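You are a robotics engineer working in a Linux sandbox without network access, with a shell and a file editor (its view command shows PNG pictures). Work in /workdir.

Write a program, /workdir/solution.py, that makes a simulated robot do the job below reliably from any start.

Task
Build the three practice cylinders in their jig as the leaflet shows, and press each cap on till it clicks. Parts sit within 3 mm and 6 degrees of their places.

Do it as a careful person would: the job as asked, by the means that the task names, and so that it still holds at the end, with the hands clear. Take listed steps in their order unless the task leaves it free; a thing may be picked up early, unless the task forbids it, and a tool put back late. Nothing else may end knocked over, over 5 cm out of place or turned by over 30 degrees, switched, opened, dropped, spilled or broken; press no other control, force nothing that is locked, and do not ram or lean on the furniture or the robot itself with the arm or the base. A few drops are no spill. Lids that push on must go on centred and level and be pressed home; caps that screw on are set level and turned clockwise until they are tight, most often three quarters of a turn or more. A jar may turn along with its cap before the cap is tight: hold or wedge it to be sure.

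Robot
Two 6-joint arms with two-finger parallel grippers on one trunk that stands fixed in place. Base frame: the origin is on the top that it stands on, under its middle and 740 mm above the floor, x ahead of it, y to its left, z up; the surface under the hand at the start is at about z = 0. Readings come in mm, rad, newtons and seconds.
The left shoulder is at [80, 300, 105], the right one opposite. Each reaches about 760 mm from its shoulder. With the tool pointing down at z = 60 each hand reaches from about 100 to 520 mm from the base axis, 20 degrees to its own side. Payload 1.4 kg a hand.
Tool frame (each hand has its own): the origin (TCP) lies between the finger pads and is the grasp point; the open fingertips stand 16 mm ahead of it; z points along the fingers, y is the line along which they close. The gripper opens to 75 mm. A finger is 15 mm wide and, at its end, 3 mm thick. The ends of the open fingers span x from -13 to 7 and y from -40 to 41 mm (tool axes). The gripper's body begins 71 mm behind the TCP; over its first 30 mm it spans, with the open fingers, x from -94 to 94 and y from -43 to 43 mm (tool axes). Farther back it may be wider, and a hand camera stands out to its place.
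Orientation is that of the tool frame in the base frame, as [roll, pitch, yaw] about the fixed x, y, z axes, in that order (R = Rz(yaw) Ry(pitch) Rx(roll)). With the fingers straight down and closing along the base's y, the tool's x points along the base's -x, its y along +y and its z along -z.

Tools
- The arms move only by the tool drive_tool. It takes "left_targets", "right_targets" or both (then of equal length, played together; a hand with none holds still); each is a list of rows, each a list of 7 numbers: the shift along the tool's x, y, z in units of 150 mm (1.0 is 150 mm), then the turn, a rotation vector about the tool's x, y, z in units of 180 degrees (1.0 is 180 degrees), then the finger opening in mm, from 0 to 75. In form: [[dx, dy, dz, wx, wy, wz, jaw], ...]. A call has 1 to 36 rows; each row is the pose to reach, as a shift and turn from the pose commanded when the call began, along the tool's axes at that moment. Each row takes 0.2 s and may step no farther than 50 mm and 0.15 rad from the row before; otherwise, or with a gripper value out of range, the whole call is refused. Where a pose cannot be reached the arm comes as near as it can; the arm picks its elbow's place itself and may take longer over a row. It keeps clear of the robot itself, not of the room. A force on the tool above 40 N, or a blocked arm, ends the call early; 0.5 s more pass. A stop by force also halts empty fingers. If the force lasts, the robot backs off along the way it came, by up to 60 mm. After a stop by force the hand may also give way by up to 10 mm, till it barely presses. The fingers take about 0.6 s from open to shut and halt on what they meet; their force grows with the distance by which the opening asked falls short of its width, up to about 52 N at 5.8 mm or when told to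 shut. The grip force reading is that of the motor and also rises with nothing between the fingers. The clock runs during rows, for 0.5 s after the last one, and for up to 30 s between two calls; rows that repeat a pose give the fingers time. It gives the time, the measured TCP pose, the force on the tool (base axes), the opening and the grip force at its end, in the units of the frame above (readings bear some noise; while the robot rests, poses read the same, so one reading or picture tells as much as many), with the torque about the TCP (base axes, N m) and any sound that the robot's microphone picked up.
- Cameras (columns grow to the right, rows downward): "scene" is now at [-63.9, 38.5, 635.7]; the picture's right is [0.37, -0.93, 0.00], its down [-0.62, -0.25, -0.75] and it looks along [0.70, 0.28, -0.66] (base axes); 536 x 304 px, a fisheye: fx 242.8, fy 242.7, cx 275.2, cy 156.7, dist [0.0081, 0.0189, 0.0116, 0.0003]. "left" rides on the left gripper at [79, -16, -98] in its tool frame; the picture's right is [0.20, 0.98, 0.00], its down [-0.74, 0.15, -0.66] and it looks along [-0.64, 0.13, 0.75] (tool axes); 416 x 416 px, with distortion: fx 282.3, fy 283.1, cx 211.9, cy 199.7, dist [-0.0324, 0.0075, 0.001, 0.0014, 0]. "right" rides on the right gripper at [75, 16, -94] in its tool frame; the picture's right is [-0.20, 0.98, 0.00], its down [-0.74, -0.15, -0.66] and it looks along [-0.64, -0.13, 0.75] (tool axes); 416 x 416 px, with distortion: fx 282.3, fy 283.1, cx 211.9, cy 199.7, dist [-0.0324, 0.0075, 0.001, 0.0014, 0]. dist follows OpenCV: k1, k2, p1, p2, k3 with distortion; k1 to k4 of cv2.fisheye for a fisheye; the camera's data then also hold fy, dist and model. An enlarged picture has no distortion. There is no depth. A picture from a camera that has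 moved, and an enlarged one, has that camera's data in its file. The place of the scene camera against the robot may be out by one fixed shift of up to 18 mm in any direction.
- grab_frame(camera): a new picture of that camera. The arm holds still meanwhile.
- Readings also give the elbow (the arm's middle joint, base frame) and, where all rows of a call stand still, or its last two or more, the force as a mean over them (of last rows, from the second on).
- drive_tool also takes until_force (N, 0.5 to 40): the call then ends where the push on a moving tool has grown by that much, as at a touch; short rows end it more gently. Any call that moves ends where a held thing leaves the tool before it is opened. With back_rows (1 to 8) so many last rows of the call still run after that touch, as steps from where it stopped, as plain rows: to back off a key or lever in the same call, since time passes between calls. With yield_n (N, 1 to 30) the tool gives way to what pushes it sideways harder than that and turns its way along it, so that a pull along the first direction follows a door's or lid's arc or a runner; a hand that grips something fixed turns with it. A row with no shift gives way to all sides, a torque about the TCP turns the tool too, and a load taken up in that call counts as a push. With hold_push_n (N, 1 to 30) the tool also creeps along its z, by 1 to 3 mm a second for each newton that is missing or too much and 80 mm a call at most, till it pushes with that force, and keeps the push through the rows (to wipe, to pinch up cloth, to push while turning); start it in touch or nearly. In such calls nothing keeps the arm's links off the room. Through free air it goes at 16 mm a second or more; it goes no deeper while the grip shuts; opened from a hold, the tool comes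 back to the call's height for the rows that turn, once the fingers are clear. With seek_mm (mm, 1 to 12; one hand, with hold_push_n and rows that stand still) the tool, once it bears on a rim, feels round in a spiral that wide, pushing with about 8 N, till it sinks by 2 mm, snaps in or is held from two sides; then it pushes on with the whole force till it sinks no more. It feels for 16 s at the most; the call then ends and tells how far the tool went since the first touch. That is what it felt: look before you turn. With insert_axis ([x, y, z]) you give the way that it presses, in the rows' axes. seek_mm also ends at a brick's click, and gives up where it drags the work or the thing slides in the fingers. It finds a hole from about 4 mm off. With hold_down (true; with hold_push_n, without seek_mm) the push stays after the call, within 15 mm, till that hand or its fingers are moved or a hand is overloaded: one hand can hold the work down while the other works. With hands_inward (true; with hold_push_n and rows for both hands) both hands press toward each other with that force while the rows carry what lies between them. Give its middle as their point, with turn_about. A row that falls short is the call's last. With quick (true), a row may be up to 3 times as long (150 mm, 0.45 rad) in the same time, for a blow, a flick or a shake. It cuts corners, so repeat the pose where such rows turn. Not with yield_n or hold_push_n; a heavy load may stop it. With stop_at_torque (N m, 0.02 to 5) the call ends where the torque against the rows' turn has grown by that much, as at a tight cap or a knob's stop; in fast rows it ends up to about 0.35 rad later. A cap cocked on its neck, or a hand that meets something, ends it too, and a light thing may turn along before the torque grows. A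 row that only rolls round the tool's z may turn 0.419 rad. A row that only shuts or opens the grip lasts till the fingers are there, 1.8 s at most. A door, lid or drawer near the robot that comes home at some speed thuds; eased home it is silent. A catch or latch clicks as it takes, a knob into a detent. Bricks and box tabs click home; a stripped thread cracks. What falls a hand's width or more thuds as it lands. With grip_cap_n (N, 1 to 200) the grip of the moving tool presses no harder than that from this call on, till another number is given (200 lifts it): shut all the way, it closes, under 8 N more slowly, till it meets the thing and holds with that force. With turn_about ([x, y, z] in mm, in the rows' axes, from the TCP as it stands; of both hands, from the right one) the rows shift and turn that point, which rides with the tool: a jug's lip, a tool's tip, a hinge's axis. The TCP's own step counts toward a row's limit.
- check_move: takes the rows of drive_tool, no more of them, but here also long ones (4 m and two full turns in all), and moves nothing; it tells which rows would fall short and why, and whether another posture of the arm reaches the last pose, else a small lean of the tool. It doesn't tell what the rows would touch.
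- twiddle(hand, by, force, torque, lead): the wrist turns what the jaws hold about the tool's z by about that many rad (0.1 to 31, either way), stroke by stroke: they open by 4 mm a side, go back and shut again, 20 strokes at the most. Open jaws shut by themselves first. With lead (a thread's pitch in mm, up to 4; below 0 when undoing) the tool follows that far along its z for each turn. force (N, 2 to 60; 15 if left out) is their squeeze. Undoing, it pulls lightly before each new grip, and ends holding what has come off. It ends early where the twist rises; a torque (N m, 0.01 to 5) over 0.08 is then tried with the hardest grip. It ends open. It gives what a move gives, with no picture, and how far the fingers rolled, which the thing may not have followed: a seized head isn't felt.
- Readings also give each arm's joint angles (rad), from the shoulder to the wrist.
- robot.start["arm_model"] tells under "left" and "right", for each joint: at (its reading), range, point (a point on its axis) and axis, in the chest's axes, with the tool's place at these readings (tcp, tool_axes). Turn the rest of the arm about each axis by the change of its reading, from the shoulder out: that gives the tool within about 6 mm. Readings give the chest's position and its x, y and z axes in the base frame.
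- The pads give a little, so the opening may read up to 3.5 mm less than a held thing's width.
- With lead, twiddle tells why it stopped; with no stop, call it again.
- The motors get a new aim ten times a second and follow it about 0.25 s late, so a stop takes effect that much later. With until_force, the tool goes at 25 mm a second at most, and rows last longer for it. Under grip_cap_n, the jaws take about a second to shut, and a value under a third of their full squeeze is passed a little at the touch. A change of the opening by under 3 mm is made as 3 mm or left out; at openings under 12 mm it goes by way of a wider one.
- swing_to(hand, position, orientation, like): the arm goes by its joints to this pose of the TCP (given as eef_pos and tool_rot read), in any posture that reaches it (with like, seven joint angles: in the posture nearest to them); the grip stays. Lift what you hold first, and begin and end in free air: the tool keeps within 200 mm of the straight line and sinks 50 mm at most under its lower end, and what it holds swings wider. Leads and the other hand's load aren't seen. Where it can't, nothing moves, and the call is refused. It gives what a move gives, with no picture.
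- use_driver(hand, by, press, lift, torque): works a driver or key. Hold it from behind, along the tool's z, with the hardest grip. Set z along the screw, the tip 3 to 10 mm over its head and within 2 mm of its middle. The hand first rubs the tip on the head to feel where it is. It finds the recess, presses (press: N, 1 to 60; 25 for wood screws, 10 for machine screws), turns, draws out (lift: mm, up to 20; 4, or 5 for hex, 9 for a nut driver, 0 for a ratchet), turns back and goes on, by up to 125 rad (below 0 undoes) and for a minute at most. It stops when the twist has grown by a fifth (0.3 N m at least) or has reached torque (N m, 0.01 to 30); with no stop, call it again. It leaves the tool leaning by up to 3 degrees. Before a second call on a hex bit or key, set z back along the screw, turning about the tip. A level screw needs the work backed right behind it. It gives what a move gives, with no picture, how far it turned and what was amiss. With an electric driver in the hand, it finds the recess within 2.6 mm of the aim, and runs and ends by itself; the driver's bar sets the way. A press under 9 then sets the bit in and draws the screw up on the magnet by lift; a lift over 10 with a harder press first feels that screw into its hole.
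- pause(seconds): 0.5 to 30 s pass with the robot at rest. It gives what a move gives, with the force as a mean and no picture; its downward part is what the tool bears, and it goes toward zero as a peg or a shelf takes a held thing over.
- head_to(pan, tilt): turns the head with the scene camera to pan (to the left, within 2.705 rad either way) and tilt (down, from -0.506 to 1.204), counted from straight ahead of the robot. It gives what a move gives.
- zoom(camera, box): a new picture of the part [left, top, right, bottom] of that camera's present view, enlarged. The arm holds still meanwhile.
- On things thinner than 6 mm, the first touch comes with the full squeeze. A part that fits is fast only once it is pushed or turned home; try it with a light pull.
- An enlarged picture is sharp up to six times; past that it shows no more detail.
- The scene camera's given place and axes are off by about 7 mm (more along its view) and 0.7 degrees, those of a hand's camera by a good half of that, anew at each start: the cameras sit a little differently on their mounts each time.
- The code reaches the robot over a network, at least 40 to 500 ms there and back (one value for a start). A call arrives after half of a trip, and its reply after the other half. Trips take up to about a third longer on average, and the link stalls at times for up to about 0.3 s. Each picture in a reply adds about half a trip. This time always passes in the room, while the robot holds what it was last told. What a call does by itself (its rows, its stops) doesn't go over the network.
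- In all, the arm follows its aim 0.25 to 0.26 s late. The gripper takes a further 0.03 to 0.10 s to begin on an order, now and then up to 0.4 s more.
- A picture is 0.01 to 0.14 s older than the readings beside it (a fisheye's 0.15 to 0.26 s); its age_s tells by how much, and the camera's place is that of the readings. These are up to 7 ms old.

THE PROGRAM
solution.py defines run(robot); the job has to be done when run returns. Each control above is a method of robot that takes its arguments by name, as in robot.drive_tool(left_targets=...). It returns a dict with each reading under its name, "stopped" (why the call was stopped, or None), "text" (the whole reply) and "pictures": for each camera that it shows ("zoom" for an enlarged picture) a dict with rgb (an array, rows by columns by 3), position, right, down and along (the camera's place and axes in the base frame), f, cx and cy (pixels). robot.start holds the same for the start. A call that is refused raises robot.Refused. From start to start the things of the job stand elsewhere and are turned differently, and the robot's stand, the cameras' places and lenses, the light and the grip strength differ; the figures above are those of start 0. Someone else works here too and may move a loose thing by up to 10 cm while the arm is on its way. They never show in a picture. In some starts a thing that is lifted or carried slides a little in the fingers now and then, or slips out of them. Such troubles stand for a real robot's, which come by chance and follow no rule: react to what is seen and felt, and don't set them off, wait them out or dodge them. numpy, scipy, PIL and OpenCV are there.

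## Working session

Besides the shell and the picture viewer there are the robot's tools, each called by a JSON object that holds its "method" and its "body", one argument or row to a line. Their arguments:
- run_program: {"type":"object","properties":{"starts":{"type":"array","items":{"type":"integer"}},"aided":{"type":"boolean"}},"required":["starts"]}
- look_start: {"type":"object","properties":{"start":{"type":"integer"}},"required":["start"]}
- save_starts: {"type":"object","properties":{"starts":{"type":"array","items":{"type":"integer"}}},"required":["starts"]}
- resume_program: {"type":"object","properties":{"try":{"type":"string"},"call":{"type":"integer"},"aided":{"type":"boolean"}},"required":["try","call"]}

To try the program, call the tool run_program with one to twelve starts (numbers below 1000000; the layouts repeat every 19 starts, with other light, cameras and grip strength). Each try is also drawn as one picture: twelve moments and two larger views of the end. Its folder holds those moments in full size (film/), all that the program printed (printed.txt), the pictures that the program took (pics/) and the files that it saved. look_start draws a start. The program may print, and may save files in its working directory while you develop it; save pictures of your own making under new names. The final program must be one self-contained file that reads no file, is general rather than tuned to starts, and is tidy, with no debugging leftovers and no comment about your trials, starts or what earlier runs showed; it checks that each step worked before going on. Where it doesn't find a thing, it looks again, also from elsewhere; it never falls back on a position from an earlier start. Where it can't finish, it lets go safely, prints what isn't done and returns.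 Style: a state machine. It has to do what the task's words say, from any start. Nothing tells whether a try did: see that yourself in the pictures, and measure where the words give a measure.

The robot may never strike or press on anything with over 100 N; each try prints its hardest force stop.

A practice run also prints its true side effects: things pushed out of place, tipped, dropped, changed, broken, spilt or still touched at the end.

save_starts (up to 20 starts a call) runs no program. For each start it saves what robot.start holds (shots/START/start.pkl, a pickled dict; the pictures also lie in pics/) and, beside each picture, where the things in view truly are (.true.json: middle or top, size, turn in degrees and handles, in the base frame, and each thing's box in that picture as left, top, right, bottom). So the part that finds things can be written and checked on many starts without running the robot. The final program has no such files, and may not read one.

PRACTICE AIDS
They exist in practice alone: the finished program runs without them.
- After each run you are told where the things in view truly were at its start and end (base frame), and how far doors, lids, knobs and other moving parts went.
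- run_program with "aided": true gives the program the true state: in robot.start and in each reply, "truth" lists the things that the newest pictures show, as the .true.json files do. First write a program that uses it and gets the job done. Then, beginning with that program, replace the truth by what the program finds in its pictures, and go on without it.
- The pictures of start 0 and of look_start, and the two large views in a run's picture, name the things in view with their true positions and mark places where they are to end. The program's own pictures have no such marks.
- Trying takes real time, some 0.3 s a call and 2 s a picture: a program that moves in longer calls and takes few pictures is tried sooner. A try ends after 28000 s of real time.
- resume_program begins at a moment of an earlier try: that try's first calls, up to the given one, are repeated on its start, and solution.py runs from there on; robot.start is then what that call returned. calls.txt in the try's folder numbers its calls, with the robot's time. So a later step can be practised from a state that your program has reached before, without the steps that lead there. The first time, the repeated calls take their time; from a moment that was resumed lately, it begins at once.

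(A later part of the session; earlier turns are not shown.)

```bash
cd /workdir; ls; cat build.sh; wc -l src/* src_023/*
```

```text
__pycache__
backup_012.py
backup_016.py
backup_023.py
build.sh
dbg.py
dbg_drop.py
dev
dev_base.py
exp.py
exp2.py
exp3.py
mont.py
pics
rect.py
runs
shots
solution.py
src
src_023
start0
#!/bin/bash
# ./build.sh [extra files]: concatenate sources (+ experiments) into solution.py
cd /workdir; cat src/[0-8]*.py "$@" > solution.py; python3 -m py_compile solution.py && wc -l solution.py
    98 src/00_head.py
   195 src/10_shapes.py
   224 src/20_vision.py
   253 src/25_find.py
   209 src/30_arm.py
   163 src/40_plan.py
   525 src/50_job.py
    98 src_023/00_head.py
   183 src_023/10_shapes.py
   224 src_023/20_vision.py
   211 src_023/25_find.py
   209 src_023/30_arm.py
   150 src_023/40_plan.py
   525 src_023/50_job.py
  3267 total
```

```bash
cd /workdir; cat src/00_head.py src/10_shapes.py
```

```text
"""Builds the three practice cylinders in their jig.

The leaflet's order is kept: housings, pistons, springs, caps. The scene camera finds the jig and
the parts roughly. Every grasp and every insertion is then guided by the hand's own camera, which
fits the known outlines of the parts and of the jig to the edges in its pictures.
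Lengths are in mm, angles in rad, poses are 4 x 4 matrices.
"""
import re
from collections import Counter
from dataclasses import dataclass
from functools import cache
from itertools import permutations, product

import cv2
import numpy as np
from scipy.spatial.transform import Rotation

UP = np.array([0.0, 0.0, 1.0])
DEG = np.pi / 180
inv = np.linalg.inv
norm = np.linalg.norm


# ---------------------------------------------------------------- geometry

def pose(rotation=np.eye(3), position=(0, 0, 0)):
    T = np.eye(4)
    T[:3, :3], T[:3, 3] = rotation, position
    return T


def shift(x=0.0, y=0.0, z=0.0):
    return pose(position=(x, y, z))


def turn(vector):
    return Rotation.from_rotvec(vector).as_matrix()


def turn_of(rotation):
    return Rotation.from_matrix(rotation).as_rotvec()


def turn_onto(a, b):
    """The least rotation that takes the unit vector a to b."""
    axis = np.cross(a, b)
    return turn(axis / max(norm(axis), 1e-12) * np.arctan2(norm(axis), a @ b))


def carry(T, points):
    return np.asarray(points, float) @ T[:3, :3].T + T[:3, 3]


def wrap(angle):
    return (angle + np.pi) % (2 * np.pi) - np.pi


def tilt_of(T):
    return np.arccos(np.clip(T[2, 2], -1, 1))


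def aimed(T, axis, place):
    """The pose T at place, turned no more than it takes to lay its z along axis."""
    return pose(turn_onto(T[:3, 2], axis) @ T[:3, :3], place)


def tool_rotation(yaw, lean):
    """Fingers down, heading along yaw, and their tips swung ahead by lean."""
    return turn(yaw * UP) @ turn([0, -lean, 0]) @ np.diag([-1.0, 1.0, -1.0])


def heading(T):
    return np.arctan2(-T[0, 1], T[1, 1])


def line(a, b, spacing):
    """Points along a straight edge, each with the edge's direction."""
    a, b = np.array(a, float), np.array(b, float)
    count = max(1, round(norm(b - a) / spacing))
    along = (np.arange(count)[:, None] + 0.5) / count
    return np.hstack([a + along * (b - a), np.tile((b - a) / norm(b - a), (count, 1))])


def ring(radius, z, spacing, y=0.0):
    """Points along a level circle, each with the circle's direction."""
    angle = np.linspace(0, 2 * np.pi, round(2 * np.pi * radius / spacing), endpoint=False)
    c, s, zero = np.cos(angle), np.sin(angle), 0 * angle
    return np.column_stack([radius * c, y + radius * s, z + zero, -s, c, zero])


def path(corners, spacing):
    return np.vstack([line(a, b, spacing) for a, b in zip(corners, corners[1:])])


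def rectangle(x0, x1, y0, y1, z, spacing):
    return path([(x0, y0, z), (x1, y0, z), (x1, y1, z), (x0, y1, z), (x0, y0, z)], spacing)


# ---------------------------------------------------------------- what the things look like

@dataclass(frozen=True)
class Round:
    """A turned part. Its frame sits in the middle of its foot, with z up its axis."""
    name: str
    colour: str
    radius: float
    height: float
    rings: tuple        # plain edges: (radius, z)
    fine_rings: tuple   # edges that only show from close by
    walls: tuple        # outer walls: (radius, z0, z1)
    solids: tuple       # tubes that fill it: (inner radius, outer radius, z0, z1)
    grip_width: float
    grip_z: float       # the fingertips' height over its foot in a grasp

    def edges(self, eye, fine=True):
        """The edges that show from the point eye, as rows of point and direction."""
        spacing = 1.2 if fine else 2.0
        rows = [ring(r, z, spacing) for r, z in self.rings + (self.fine_rings if fine else ())]
        for r, z0, z1 in self.walls:
            spread = np.arccos(min(1.0, r / max(norm(eye[:2]), 1e-6)))
            for angle in np.arctan2(eye[1], eye[0]) + np.array([-spread, spread]):
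                x, y = r * np.cos(angle), r * np.sin(angle)
                rows.append(line((x, y, z0), (x, y, z1), spacing))
        rows = np.vstack(rows)
        return rows[~self.hides(rows[:, :3], eye, -0.12)]

    def hides(self, points, eye, margin):
        """Which of the points lie behind this part, grown by margin, as seen from eye."""
        ray = eye - points
        rise = np.where(abs(ray[:, 2]) < 1e-6, 1e-6, ray[:, 2])
        a = (ray[:, :2] ** 2).sum(1) + 1e-9
        b = (ray[:, :2] * points[:, :2]).sum(1)
        c = (points[:, :2] ** 2).sum(1)
        hidden = np.zeros(len(points), bool)
        for inner, outer, z0, z1 in self.solids:
            ends = (np.array([[z0 - margin], [z1 + margin]]) - points[:, 2]) / rise
            t0, t1 = np.sort(np.clip(ends, 0, 1), axis=0)
            t = np.array([t0, t1, np.clip(-b / a, t0, t1)])
            square = a * t * t + 2 * b * t + c
            hidden |= ((t1 > t0) & (square[2] < (outer + margin) ** 2)
                       & (square.max(0) > max(inner - margin, 0) ** 2 * (inner > 0)))
        return hidden

    def gaps(self, points):
        """How far each of the points is from this part."""
        radius, z = norm(points[:, :2], axis=1), points[:, 2]
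        return np.min([np.hypot(np.maximum(radius - outer, 0), z - np.clip(z, z0, z1))
                       for _, outer, z0, z1 in self.solids], axis=0)

    def middle(self, T):
        return carry(T, self.height / 2 * UP)

    def lowest(self, T):
        return min(carry(T, ring(r, z, 3.0)[:, :3])[:, 2].min() for r, z in self.rings)

    def rests(self):
        """The poses that it may have after a fall: upright, or on its side any way round."""
        slope = np.arctan((self.radius - self.walls[0][0]) / (self.height - 6))
        T = pose(turn([0, np.pi / 2 + slope, 0]), (-self.height / 2, 0, self.radius + 4 * slope))
        return [np.eye(4)] + [pose(turn(angle * DEG * UP)) @ T for angle in range(0, 360, 12)]


def housing(colour, bore):
    return Round(
        f"{colour} housing", colour, 20, 26,
        rings=((19.95, 25.4), (19.95, 0.8), (17.55, 26), (bore, 20)),
        fine_rings=((19.4, 26), (16.75, 25.2), (16.75, 21), (bore + 1, 21), (bore, 3)),
        walls=((19.95, 0.8, 25.4),),
        solids=((bore, 19.95, 0.8, 20), (bore + 1, 19.95, 0.8, 21), (16.75, 19.95, 21, 25.2),
                (17.55, 19.4, 21, 26), (0, 19.2, 0, 3)),
        grip_width=40, grip_z=10)


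def piston(size, colour, radius):
    return Round(
        f"{size} piston", colour, radius, 38,
        rings=((radius, 5.5), (radius, 0.8), (4.95, 36.8)),
        fine_rings=((radius - 0.5, 6), (radius, 2), (radius, 3.8), (4.95, 6), (3.75, 38)),
        walls=((4.95, 6, 36.8),),
        solids=((0, radius, 0.8, 5.5), (0, radius - 0.5, 0, 6), (0, 4.95, 6, 36.8),
                (0, 3.75, 6, 38)),
        grip_width=10, grip_z=23)


BLACK_HOUSING, RED_HOUSING = housing("black", 10.45), housing("red", 12.95)
SILVER_HOUSING = housing("silver", 12.95)
HOUSINGS = (BLACK_HOUSING, RED_HOUSING, SILVER_HOUSING)
SMALL_PISTON, LARGE_PISTON = piston("small", "silver", 9.95), piston("large", "black", 12.45)
SPRING = Round(
    "spring", "brass", 8, 12,
    rings=((7.9, 11), (7.9, 1), (6.5, 11)), fine_rings=(), walls=((7.8, 1, 11),),
    solids=((6.5, 7.8, 1, 11),), grip_width=16, grip_z=3)
CAP = Round(
    "cap", "blue", 20.2, 13.5,
    rings=((20.15, 12.5), (20.15, 4.95), (5.55, 13.5)),
    fine_rings=((19.0, 13.5), (5.55, 1.1), (16.5, 1.0)), walls=((20.15, 4.95, 12.5),),
    solids=((5.55, 20.15, 4.95, 12.5), (5.55, 19.0, 4.95, 13.5), (5.55, 16.5, 1.0, 4.95)),
    grip_width=40, grip_z=7)


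class Coil:
    """The spring's wire itself, for an exact fit from close by."""
    name = "coil"
    RADIUS, WIRE = 7.2, 0.7
    TURNS, HEIGHTS = (0, 1, 4, 5), (0.7, 1.3, 10.7, 11.3)

    def __init__(self):
        self.turns = np.linspace(0, self.TURNS[-1], 300)
        angles = 2 * np.pi * self.turns
        self.outward = np.column_stack([np.cos(angles), np.sin(angles), 0 * angles])
        heights = np.interp(self.turns, self.TURNS, self.HEIGHTS)
        self.core = self.RADIUS * self.outward + heights[:, None] * UP

    def edges(self, eye, fine=True):
        """The wire's two flanks, where they stand against the background."""
        turns, outward, core = self.turns, self.outward, self.core
        along = np.gradient(core, axis=0)
        across = np.cross(along, core - eye)
        radial, axial = (across * outward).sum(1, keepdims=True), across[:, 2:]
        flank = self.WIRE * np.where(abs(radial) > abs(axial), outward, UP)
        points = np.vstack([core + flank, core - flank])
        rays = (points - eye) / norm(points - eye, axis=1, keepdims=True)
        miss = ((core - eye) ** 2).sum(1) - (rays @ (core - eye).T) ** 2
        elsewhere = abs(np.tile(turns, 2)[:, None] - turns) > 0.12
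        clear = ~(elsewhere & (miss < 0.85 ** 2)).any(1)
        return np.hstack([points, np.vstack([along, along])])[clear]


class Jig:
    """The plate with its three pockets. Its frame sits on the table under the middle pocket,
    with x from the labels to the pockets."""
    name = "jig"
    TOP, FLOOR = 12.0, 6.0
    NEAR, FAR, END = -47.0, 33.0, 105.0
    POCKET, POCKETS = 20.75, (70.0, 0.0, -70.0)
    LABEL_X = -35.1

    def edges(self, eye, fine=True):
        spacing = 2.5 if fine else 4.0
        near, far, end, top, x = self.NEAR, self.FAR, self.END, self.TOP, self.LABEL_X
        rows = [rectangle(near, far, -end, end, top, spacing)]
        if eye[0] < near - 10:
            rows.append(line((near, -end, 0), (near, end, 0), spacing))
        for y in self.POCKETS:
            rows.append(ring(self.POCKET, top, spacing, y))
            rows.append(rectangle(x - 7, x + 7, y - 16, y + 16, top + 0.2, spacing * 0.6))
            if fine and y >= 0:
                rows.append(rectangle(x - 5.5, x + 5.5, y - 14.5, y + 14.5, top + 0.2, spacing))
        return np.vstack(rows)

    def hides(self, points, eye, margin):
        """Which of the points lie behind the plate or in a pocket's shade, as seen from eye."""
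        share = (self.TOP - points[:, 2:]) / np.maximum(eye[2] - points[:, 2:], 1e-6)
        x, y, _ = (points + share * (eye - points)).T
        plate = (x > self.NEAR - margin) & (x < self.FAR + margin) & (abs(y) < self.END + margin)
        solid = np.all([np.hypot(x, y - at) > self.POCKET - margin for at in self.POCKETS], axis=0)
        return (share[:, 0] > 0) & plate & solid

    def gaps(self, points):
        """How far each of the points is from the plate and its screw tabs."""
        boxes = (((self.NEAR, -self.END, -20), (self.FAR, self.END, self.TOP)),
                 ((-16, -self.END - 14, -20), (2, self.END + 14, 6)))
        return np.min([norm(points - np.clip(points, *box), axis=1) for box in boxes], axis=0)


class Fingers:
    """The two fingers, in the tool's frame. Corners are given for the finger on the side of +y,
    counted from its pad."""
    TIP = ((6, 0, 16), (6, 2.7, 16), (-5.2, 0, 16), (-5.2, 2.7, 16))
    KNEE = ((7.6, 0, -13.5), (7.6, 6.9, -13.5), (-30.5, 0, -13.5), (-30.5, 6.9, -13.5))
    ROOT = ((14, 2, -71), (14, 27, -71), (-80, 2, -71), (-80, 27, -71))
    OUTLINE = ((-30.5, 0, -13.5), (-5.2, 0, 16), (6, 0, 16), (6, 2.7, 16), (7.6, 6.9, -13.5),
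               (10.5, 13, -33.5))

    def __init__(self, opening):
        self.opening = opening

    def both(self, corners):
        return [(np.array(corners, float) + (0, self.opening / 2, 0)) * (1, side, 1)
                for side in (1, -1)]

    def edges(self, eye, fine=True):
        return np.vstack([path(corners, 1.0) for corners in self.both(self.OUTLINE)])

    def hulls(self):
        """Convex pieces that cover the fingers and the gripper's body."""
        body = [(x, y, z) for x in (16, -94) for y in (-90, 90) for z in (-66, -85)]
        return self.both(self.TIP + self.KNEE) + self.both(self.KNEE + self.ROOT) + [np.array(body)]


JIG, COIL = Jig(), Coil()
```

```bash
cd /workdir; cat src/20_vision.py
```

```text
# ---------------------------------------------------------------- fitting outlines to pictures

def camera_pose(picture):
    axes = np.column_stack([picture["right"], picture["down"], picture["along"]])
    return pose(Rotation.from_matrix(axes).as_matrix(), picture["position"])


class View:
    """An undistorted picture with its camera's pose; covered marks where the robot is in it."""
    BINS = 12

    def __init__(self, picture, camera):
        self.rgb = np.asarray(picture["rgb"])[..., :3].astype(np.float32)
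        self.f, self.centre = picture["f"], np.array([picture["cx"], picture["cy"]])
        self.camera = camera
        self.size = np.array(self.rgb.shape[1::-1])
        self.covered = np.zeros(self.rgb.shape[:2], np.uint8)
        self.forget()

    def forget(self):
        """Frees what has been worked out from the picture."""
        self.blurs, self.responses = {}, {}

    def cover(self, hulls, margin):
        for corners in hulls:
            corners = corners[self.depth(corners) > 5]
            if len(corners) > 2:
                hull = cv2.convexHull(np.clip(self.project(corners), -2e4, 2e4).astype(np.int32))
                cv2.fillConvexPoly(self.covered, hull, 1)
                cv2.polylines(self.covered, [hull], True, 1, 2 * margin + 1)

    def depth(self, points):
        return (points - self.camera[:3, 3]) @ self.camera[:3, 2]

    def project(self, points):
        local = (points - self.camera[:3, 3]) @ self.camera[:3, :3]
        return local[..., :2] / np.maximum(local[..., 2:], 1e-3) * self.f + self.centre

    def on_plane(self, pixels, z):
        """Where the rays through these pixels meet the level z."""
        flat = (np.asarray(pixels, float) - self.centre) / self.f
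        rays = np.concatenate([flat, np.ones_like(flat[..., :1])], -1) @ self.camera[:3, :3].T
        eye = self.camera[:3, 3]
        return eye + rays * (z - eye[2]) / np.minimum(rays[..., 2:], -1e-3)

    def pixel_size(self, point):
        return max(self.depth(point), 1.0) / self.f

    def cells(self, pixels):
        """Row and column of each pixel, and whether it is in the picture and not covered."""
        whole = np.rint(np.clip(pixels, 0, self.size - 1)).astype(int)
        at = whole[..., 1], whole[..., 0]
        inside = ((pixels > 2) & (pixels < self.size - 3)).all(-1)
        return at, inside & (self.covered[at] == 0)

    def blurred(self, sigma):
        sigma = round(sigma * 2.5) / 2.5
        if sigma not in self.blurs:
            self.blurs[sigma] = cv2.GaussianBlur(self.rgb, (0, 0), sigma)
        return self.blurs[sigma]

    def slopes(self, sigma):
        """The colours' slopes along the columns and rows, and their size in plain areas."""
        image = self.blurred(sigma)
        dx, dy = (cv2.Sobel(image, -1, *order) / 8 for order in ((1, 0), (0, 1)))
        return dx, dy, max(float(np.median(np.sqrt((dx * dx + dy * dy).sum(2)))), 0.25)

    def grain(self):
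        if "grain" not in self.responses:
            self.responses["grain"] = self.slopes(0.8)[2]
        return self.responses["grain"]

    def white(self):
        """The colour of the table."""
        sample = self.rgb[::8, ::8][self.covered[::8, ::8] == 0]
        return np.median(sample[sample.min(1) >= np.median(sample.min(1))], axis=0)

    def yellow(self):
        """Where the picture is yellow, as brass and the tape on the table are."""
        red, green, blue = np.moveaxis(self.blurred(0.8) / self.white(), 2, 0)
        return (blue < 0.62 * red) & (green > 0.58 * red) & (red > 0.08)

    def response(self, slack):
        """For each direction of an edge's normal: how plainly such an edge lies within slack
        pixels, from 0 to 255."""
        if slack not in self.responses:
            dx, dy, plain = self.slopes(1.0 + 0.2 * slack)
            angles = np.arange(self.BINS) * np.pi / self.BINS
            across = [norm(dx * np.float32(np.cos(a)) + dy * np.float32(np.sin(a)), axis=2)
                      for a in angles]
            disc = cv2.getStructuringElement(cv2.MORPH_ELLIPSE, (2 * slack + 1,) * 2)
            maps = []
            for k in range(self.BINS):
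                clear = np.maximum(across[k] - 1.5 * across[k - self.BINS // 2] - 0.5 * plain, 0)
                spread = cv2.dilate(255 * clear / (clear + 3 * plain), disc)
                maps.append(cv2.GaussianBlur(spread, (0, 0), 0.3 + 0.5 * slack).astype(np.uint8))
            self.responses[slack] = np.array(maps)
        return self.responses[slack]

    def outline(self, shape, T, fine, others=()):
        """The points of the shape's edges that show here, and their normals in the picture."""
        eye = self.camera[:3, 3]
        rows = shape.edges(carry(inv(T), eye), fine)
        points, directions = carry(T, rows[:, :3]), rows[:, 3:] @ T[:3, :3].T
        keep = np.ones(len(points), bool)
        for other, place in others:
            back = inv(place)
            keep &= ~other.hides(carry(back, points), carry(back, eye), 0.6)
        points, directions = points[keep], directions[keep]
        along = self.project(points + 0.1 * directions) - self.project(points)
        along /= np.maximum(norm(along, axis=1, keepdims=True), 1e-9)
        return points, np.column_stack([-along[:, 1], along[:, 0]])

    def bins(self, normals):
        angles = np.arctan2(normals[:, 1], normals[:, 0])
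        return np.rint(angles * self.BINS / np.pi).astype(int) % self.BINS

    def nearest_edges(self, pixels, normals, reach):
        """How far along each normal the likeliest edge lies, and its weight (0 for none)."""
        image = self.blurred(max(0.8, reach / 6))
        steps = np.arange(-np.ceil(reach) - 1, np.ceil(reach) + 1.1, 0.5)
        across = pixels[:, None] + steps[:, None] * normals[:, None]
        sideways = (normals[:, ::-1] * (1.5, -1.5))[:, None]
        profile = sum(cv2.remap(image, (across + k * sideways).astype(np.float32), None,
                                cv2.INTER_CUBIC, borderMode=cv2.BORDER_REPLICATE)
                      for k in (-1, 0, 1)) / 3
        slope = norm(profile[:, 2:] - profile[:, :-2], axis=2)
        before, here, after, steps = slope[:, :-2], slope[:, 1:-1], slope[:, 2:], steps[2:-2]
        floor = 1.6 * self.grain()
        peaks = (here >= after) & (here > before) & (here > floor)
        merit = peaks * np.sqrt(here) * np.exp(-1.4 * (steps / reach) ** 2)
        best = np.arange(len(pixels)), merit.argmax(1)
        a, b, c = before[best], here[best], after[best]
        offset = steps[best[1]] + 0.25 * (a - c) / np.minimum(a - 2 * b + c, -1e-6)
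        return offset, peaks[best] * b / (b + 2 * floor)


@dataclass
class Fit:
    """A pose from pictures. support: the share of the plain edges in view that are there;
    seen: how many points of them were in view."""
    T: np.ndarray
    support: float = 0.0
    seen: int = 0


def match_score(view, shape, T, offsets, slack, others=()):
    """How well the shape's outline lies on edges when it is moved by each of the offsets."""
    points, normals = view.outline(shape, T, False, others)
    at, shown = view.cells(view.project(points + offsets[:, None]))
    total = (view.response(slack)[(view.bins(normals), *at)] * shown).sum(1) / 255
    count = shown.sum(1)
    return total / (0.8 * count + 0.2 * len(points) + 1)


def search(view, shape, T, radius, heights=(0.0,), yaws=(0.0,), others=(), step=1.5, count=1):
    """The poses near T at which the outline matches best, each with its score."""
    grid = np.mgrid[-radius:radius + 1e-6:step, -radius:radius + 1e-6:step].reshape(2, -1).T
    grid = np.column_stack([grid, np.zeros(len(grid))])[norm(grid, axis=1) <= radius + step]
    sight = T[:3, 3] - view.camera[:3, 3]
    offsets = np.vstack([grid + sight * z / min(sight[2], -1.0) for z in heights])
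    slack = int(np.clip(round(0.6 * step / view.pixel_size(T[:3, 3])), 1, 6))
    turned = [T @ pose(turn(yaw * UP)) for yaw in yaws]
    scores = np.array([match_score(view, shape, S, offsets, slack, others) for S in turned])
    found = []
    for _ in range(count):
        i, k = np.unravel_index(scores.argmax(), scores.shape)
        found.append((scores[i, k], shift(*offsets[k]) @ turned[i]))
        scores[:, np.tile(norm(grid - grid[k % len(grid)], axis=1) < 3 * step, len(heights))] = 0
    return found


def fit(views, shape, T, reaches, slide, swing, others=()):
    """Pulls the outline onto the edges, looking each of the reaches far for them in turn.
    slide and swing tell how far the pose may plausibly be from T, per axis."""
    start, firmness = T, np.diag(1 / np.r_[np.ones(3) * slide, np.ones(3) * swing] ** 2)
    for reach in reaches:
        rows, misses, weights, scales = [], [], [], []
        for view in views:
            points, normals = view.outline(shape, T, reach < 1.1, others)
            shown = view.cells(view.project(points))[1]
            if shown.sum() < 5:
                continue
            points, normals = points[shown], normals[shown]
            pixels, size = view.project(points), view.pixel_size(points.mean(0))
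            offset, weight = view.nearest_edges(pixels, normals, max(reach / size, 1.8))
            radial = ((pixels - view.centre) * normals).sum(1) / view.f
            push = np.column_stack([normals, -radial]) @ view.camera[:3, :3].T
            push *= (view.f / view.depth(points))[:, None]
            rows.append(np.hstack([push, np.cross(points - T[:3, 3], push)]))
            misses.append(offset)
            weights.append(weight)
            scales.append(np.full(len(offset), max(0.35 * reach / size, 0.5)))
        if not rows:
            return Fit(T)
        J, miss, weight, scale = map(np.concatenate, (rows, misses, weights, scales))
        drift = np.r_[T[:3, 3] - start[:3, 3], turn_of(T[:3, :3] @ start[:3, :3].T)]
        step = np.zeros(6)
        for _ in range(4):
            w = weight / (1 + ((miss - J @ step) / scale) ** 2) / (3 * scale) ** 2
            normal = J.T @ (J * w[:, None]) + firmness
            step = np.linalg.solve(normal, J.T @ (w * miss) - firmness @ drift)
        T = pose(turn(step[3:]) @ T[:3, :3], T[:3, 3] + step[:3])
    gaps = np.concatenate([edge_gaps(view, shape, T, False, others) for view in views])
    return Fit(T, (gaps < 1).sum() / max(len(gaps), 1), len(gaps))


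def closeness(view, shape, T, others):
    """How exactly all of the shape's edges, the fine ones too, are met; from 0 to 1."""
    gaps = edge_gaps(view, shape, T, True, others)
    return np.exp(-4 * gaps ** 2).sum() / max(len(gaps), 1)


def edge_gaps(view, shape, T, fine, others):
    """For each point of the outline in view: how far off the next edge is; 1 is near."""
    points, normals = view.outline(shape, T, fine, others)
    shown = view.cells(view.project(points))[1]
    if not shown.any():
        return np.zeros(0)
    near = max(0.35 / view.pixel_size(points[shown].mean(0)), 0.9)
    offset, weight = view.nearest_edges(view.project(points[shown]), normals[shown], 2.5 * near)
    return np.where(weight > 0.4, abs(offset) / near, np.inf)
```

```bash
cd /workdir; cat src/25_find.py
```

```text
# ---------------------------------------------------------------- finding things on the bench

BENCH = np.array([(60.0, -520.0), (650.0, 480.0)])


@dataclass(eq=False)
class Part:
    """A loose part. merit: how sure the sighting is; doubts: how often it was not borne out;
    handled: the part has been in the fingers, and so it may lie anyhow."""
    shape: Round
    T: np.ndarray
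    merit: float = 1.0
    doubts: int = 0
    handled: bool = False

    @property
    def place(self):
        return self.T[:3, 3]

    @property
    def middle(self):
        return self.shape.middle(self.T)

    @property
    def toppled(self):
        return tilt_of(self.T) > 45 * DEG

    def distance(self, other):
        return norm((self.middle - other.middle)[:2])


def outside(area, point):
    return norm(point[:2] - np.clip(point[:2], *area))


def colour_of(view, shape, T):
    """The name of the colour that the view shows where the shape stands."""
    points = np.vstack([ring((inner + outer) / 2, z0 + share * (z1 - z0), 1.5)[:, :3]
                        for inner, outer, z0, z1 in shape.solids for share in (0.25, 0.75)])
    at, shown = view.cells(view.project(carry(T, points)))
    if shown.sum() < 10:
        return None
    red, green, blue = np.median(view.rgb[at][shown], axis=0) / view.white()
    if red > 1.9 * green:
        return "red"
    if blue > 1.8 * red:
        return "blue"
    if blue < 0.72 * red and green > 0.7 * red:
        return "brass"
    if 0.85 * red < blue < 1.35 * red:
        return "black" if green < 0.46 else "silver"
    return None


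def scan(view, shape, rest=np.eye(4), area=BENCH):
    """The poses within area in which the shape may be, if it rests as it does at rest."""
    patch, pad, (width, height) = 2 * int(0.05 * view.f), 130, view.size
    shown = np.pad(view.covered == 0, pad)
    maps = np.pad(view.response(2), ((0, 0), (pad, pad), (pad, pad))) * shown
    scores = np.zeros((height // 2, width // 2), np.float32)
    for row in range(0, height - 1, patch):
        for column in range(0, width - 1, patch):
            block = scores[row // 2:(row + patch) // 2, column // 2:(column + patch) // 2]
            middle = np.array([column, row]) + block.shape[::-1]
            foot = view.on_plane(middle, 0)
            if outside(area, foot) > 60 or view.pixel_size(foot) > 1.2:
                continue
            points, normals = view.outline(shape, shift(*foot) @ rest, False)
            offsets = np.clip(np.rint(view.project(points) - middle).astype(int), -pad, pad)
            total, count = np.zeros_like(block), np.zeros_like(block)
            for (left, top), k in zip(offsets + (column + pad, row + pad), view.bins(normals)):
                window = np.s_[top:top + 2 * block.shape[0]:2, left:left + 2 * block.shape[1]:2]
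                total += maps[k][window]
                count += shown[window]
            block[:] = total / 255 / (0.7 * count + 0.3 * len(points))
    rows, columns = np.nonzero((scores > 0.42) & (scores == cv2.dilate(scores, np.ones((7, 7)))))
    places = view.on_plane(2 * np.column_stack([columns, rows]), 0)
    return [shift(*place) @ rest for place in places if not outside(area, place)]


def stands_free(view, shape, T, fixed):
    """Whether a sighting is of a thing on the table, rather than of the jig or what is in it."""
    (_, jig), eye, middle = fixed[0], view.camera[:3, 3], [shape.middle(T)]
    return JIG.gaps(carry(inv(jig), [T[:3, 3]]))[0] > 0 and not any(
        other.hides(carry(inv(S), middle), carry(inv(S), eye), 4)[0] for other, S in fixed[1:])


def weigh(view, shape, T):
    """The part that may be near T, with the merit of that sighting."""
    score, guess = search(view, shape, T, 4, step=1)[0]
    seen = fit([view], shape, guess, (1.6, 1.4, 1.2), 4, DEG + tilt_of(T) * UP / 15)
    share = seen.seen / max(len(view.outline(shape, seen.T, False)[0]), 1)
    merit = score * seen.support * share if seen.support > 0.55 and share > 0.5 else 0
    return Part(shape, shift(*(seen.T - T)[:2, 3]) @ T, merit)


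def surest(sightings):
    """The surest sighting at each place, the surest of all first."""
    parts = []
    for part in sorted(sightings, key=lambda part: -part.merit):
        if part.merit and all(part.distance(other) > 0.8 * (part.shape.radius + other.shape.radius)
                              for other in parts):
            parts.append(part)
    return parts


def find_parts(views, fixed):
    """The parts that stand on the table."""
    sightings = []
    for view in views:
        for shapes in (HOUSINGS, [CAP], [SMALL_PISTON], [LARGE_PISTON], [SPRING]):
            kinds, outline = {shape.colour: shape for shape in shapes}, shapes[-1]
            for T in scan(view, outline):
                shape = kinds.get(colour_of(view, outline, T))
                if shape and stands_free(view, shape, T, fixed):
                    sightings.append(weigh(view, shape, T))
        view.forget()
    return surest(sightings)


def find_fallen(view, shape, near):
    """What may be a part that has fallen near that point, onto the table or the jig."""
    area = near[:2] + np.array([[-110], [110]])
    return surest(weigh(view, shape, T) for z, rest in product((0, JIG.TOP), shape.rests())
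                  for T in scan(view, shape, shift(z=z) @ rest, area)
                  if colour_of(view, shape, T) == shape.colour)


def find_again(view, part, fixed):
    """Where a hand's view shows a part that was seen before, or None."""
    shape = part.shape
    guesses = search(view, shape, part.T, 27, (-3, 3), count=4)
    fits = [fit([view], shape, guess, (2.5, 2, 1.5, 1.2), 4, 3 * DEG)
            for score, guess in guesses if score > max(0.33, 0.8 * guesses[0][0])]
    fits = [seen for seen in fits
            if seen.support > 0.42 and colour_of(view, shape, seen.T) == shape.colour
            and (part.handled or stands_free(view, shape, seen.T, fixed))]
    best = max(fits, default=None,
               key=lambda seen: seen.support - 0.01 * norm((seen.T - part.T)[:2, 3]))
    return best and best.T


def find_jig(views):
    """The jig, wherever it is in these views of the bench."""
    guesses = [guess for view, y in product(views, np.arange(-240, 241, 120))
               if view.cells(view.project(np.array([330.0, y, 0])))[1]
               for guess in search(view, JIG, shift(330, y), 120, step=8,
                                   yaws=np.arange(-15, 16, 5) * DEG)]
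    guesses.sort(key=lambda guess: -guess[0])
    swing = np.array([0.3, 0.3, 5]) * DEG
    return max((fit(views, JIG, T, (10, 8, 6, 4, 3, 2, 1.5, 1.2), 20, swing)
                for _, T in guesses[:4]), key=lambda found: found.support)


class Clutter:
    """Whatever a view shows on the table besides tape and the known things. One view does not
    tell how high it stands, so it counts for less the higher a point passes it."""

    def __init__(self, view, things):
        dx, dy, plain = view.slopes(1.2)
        sharp = norm(np.hypot(dx, dy), axis=2) > max(6 * plain, 0.04 * norm(view.white()))
        ignored = cv2.dilate(view.yellow().astype(np.uint8) | view.covered, np.ones((9, 9)))
        pixels = np.argwhere(sharp & (ignored == 0))
        for (shape, T), z in product(things, range(0, 45, 6)):
            pixels = pixels[shape.gaps(carry(inv(T), view.on_plane(pixels[:, ::-1], z))) > 4.5]
        free = np.ones_like(view.covered)
        free[tuple(pixels.T)] = 0
        self.view, self.room = view, np.minimum(cv2.distanceTransform(free, cv2.DIST_L2, 3), 99)

    def gaps(self, points):
        at, _ = self.view.cells(self.view.project(points))
        return 1.5 + self.room[at] * abs(self.view.depth(points)) / self.view.f + points[:, 2] / 8


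def locate_spring(view, T, radius, swing, others):
    """The same for a spring, whose turns look alike: its wire has to cover all that is brass."""
    scale = min(view.pixel_size(T[:3, 3]) / 0.3, 1.0)
    gains = cv2.resize(np.where(view.yellow(), 1.0, view.covered - 1.0).astype(np.float32), None,
                       fx=scale, fy=scale, interpolation=cv2.INTER_AREA)
    gains = np.pad(gains, 100)
    eye = view.camera[:3, 3]

    def match(S, reach):
        """The most brass that the wire covers within reach of S, and the pose where it does."""
        core, size = carry(S, COIL.core), view.pixel_size(S[:3, 3]) / scale
        for other, place in others:
            core = core[~other.hides(carry(inv(place), core), carry(inv(place), eye), 0)]
        pixels = np.rint((view.project(core) + 0.5) * scale + 99.5).astype(int)
        border, reach = round(COIL.WIRE / size - 0.25), round(reach / size)
        if not len(core):
            return 0, S
        low, high = pixels.min(0) - border, pixels.max(0) + border + 1
        if (low < reach).any() or (high + reach > gains.shape[::-1]).any():
            return 0, S
        wire = np.zeros((high - low)[::-1], np.float32)
        wire[tuple((pixels - low).T[::-1])] = 1
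        wire = cv2.dilate(wire, cv2.getStructuringElement(cv2.MORPH_ELLIPSE, (2 * border + 1,) * 2))
        window = gains[low[1] - reach:high[1] + reach, low[0] - reach:high[0] + reach]
        _, best, _, at = cv2.minMaxLoc(cv2.matchTemplate(window, wire, cv2.TM_CCORR))
        return best, shift(*view.camera[:3, :2] @ (np.array(at) - reach) * size) @ S

    middle = carry(T, 6 * UP)
    sight = (middle - eye) / norm(middle - eye)
    across = np.cross(sight, T[:3, 2]) / norm(np.cross(sight, T[:3, 2]))
    starts = [match(pose(turn(tilt * swing * across) @ T[:3, :3] @ turn(phase * UP),
                         middle + depth * radius * sight) @ shift(z=-6), radius)
              for depth, tilt, phase in product((-0.7, -0.35, 0, 0.35, 0.7), range(-2, 3),
                                                np.arange(0, 360, 45) * DEG)]
    starts.sort(key=lambda start: -start[0])
    fits = [fit([view], COIL, S, (0.5, 0.4, 0.3, 0.3), 4, np.array([swing, swing, 20 * DEG]),
                others) for _, S in starts[:10]]
    return max(fits, key=lambda found: match(found.T, 0.3)[0]
               * (1 + closeness(view, COIL, found.T, others)))


def locate(view, shape, T, radius, swing, others=()):
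    """The exact pose of a part that a close view shows within radius of T."""
    if shape is SPRING:
        return locate_spring(view, T, radius, swing, others)
    guesses = [search(view, shape, T, radius, [share * radius], others=others, step=0.75)[0][1]
               for share in (-0.7, -0.35, 0, 0.35, 0.7)]
    fits = [fit([view], shape, guess, (1.5, 1.2, 1, 0.7, 0.5, 0.4), 5, swing, others)
            for guess in guesses + [T]]
    return max(fits, key=lambda found: closeness(view, shape, found.T, others)
               - 0.15 * norm((found.T - T)[:3, 3]) / radius)


def make_out(view, shape, middle, others):
    """The pose of a part that may lie anyhow, if a close view shows one near that point."""
    guesses = [search(view, shape, shift(*middle - shape.middle(rest)) @ rest, 12, (-8, 0, 8),
                      others=others)[0] for rest in shape.rests()]
    guesses = guesses[:1] + sorted(guesses[1:], key=lambda guess: -guess[0])[:3]
    fits = [locate(view, shape, T, 4, 10 * DEG, others) for _, T in guesses]
    merits = [closeness(view, COIL if shape is SPRING else shape, seen.T, others) for seen in fits]
    seen = fits[np.argmax(merits)]
    if seen.support < 0.7 or max(merits) < 0.45 or colour_of(view, shape, seen.T) != shape.colour:
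        return None
    T = aimed(np.eye(4), seen.T[:3, 2] if tilt_of(seen.T) > 10 * DEG else UP, seen.T[:3, 3])
    return shift(z=-shape.lowest(T) + 0.8) @ T if shape.lowest(T) < 7 else T


def is_at(view, shape, T, others):
    """Whether a close view shows the part at T. Of a spring in its bore, only brass shows."""
    if shape is SPRING:
        top = np.vstack([ring(COIL.RADIUS, z, 1.0)[:, :3] for z in (9, 11)])
        at, shown = view.cells(view.project(carry(T, top)))
        spread = 1 + 2 * int(1 / view.pixel_size(T[:3, 3]))
        brass = cv2.dilate(view.yellow().astype(np.uint8), np.ones((spread, spread)))
        return (brass[at] * shown).mean() > 0.2
    seen = locate(view, shape, T, 2, 3 * DEG, others)
    return seen.support > 0.7 and norm((seen.T - T)[:3, 3]) < 5 and tilt_of(seen.T) < 5 * DEG
```

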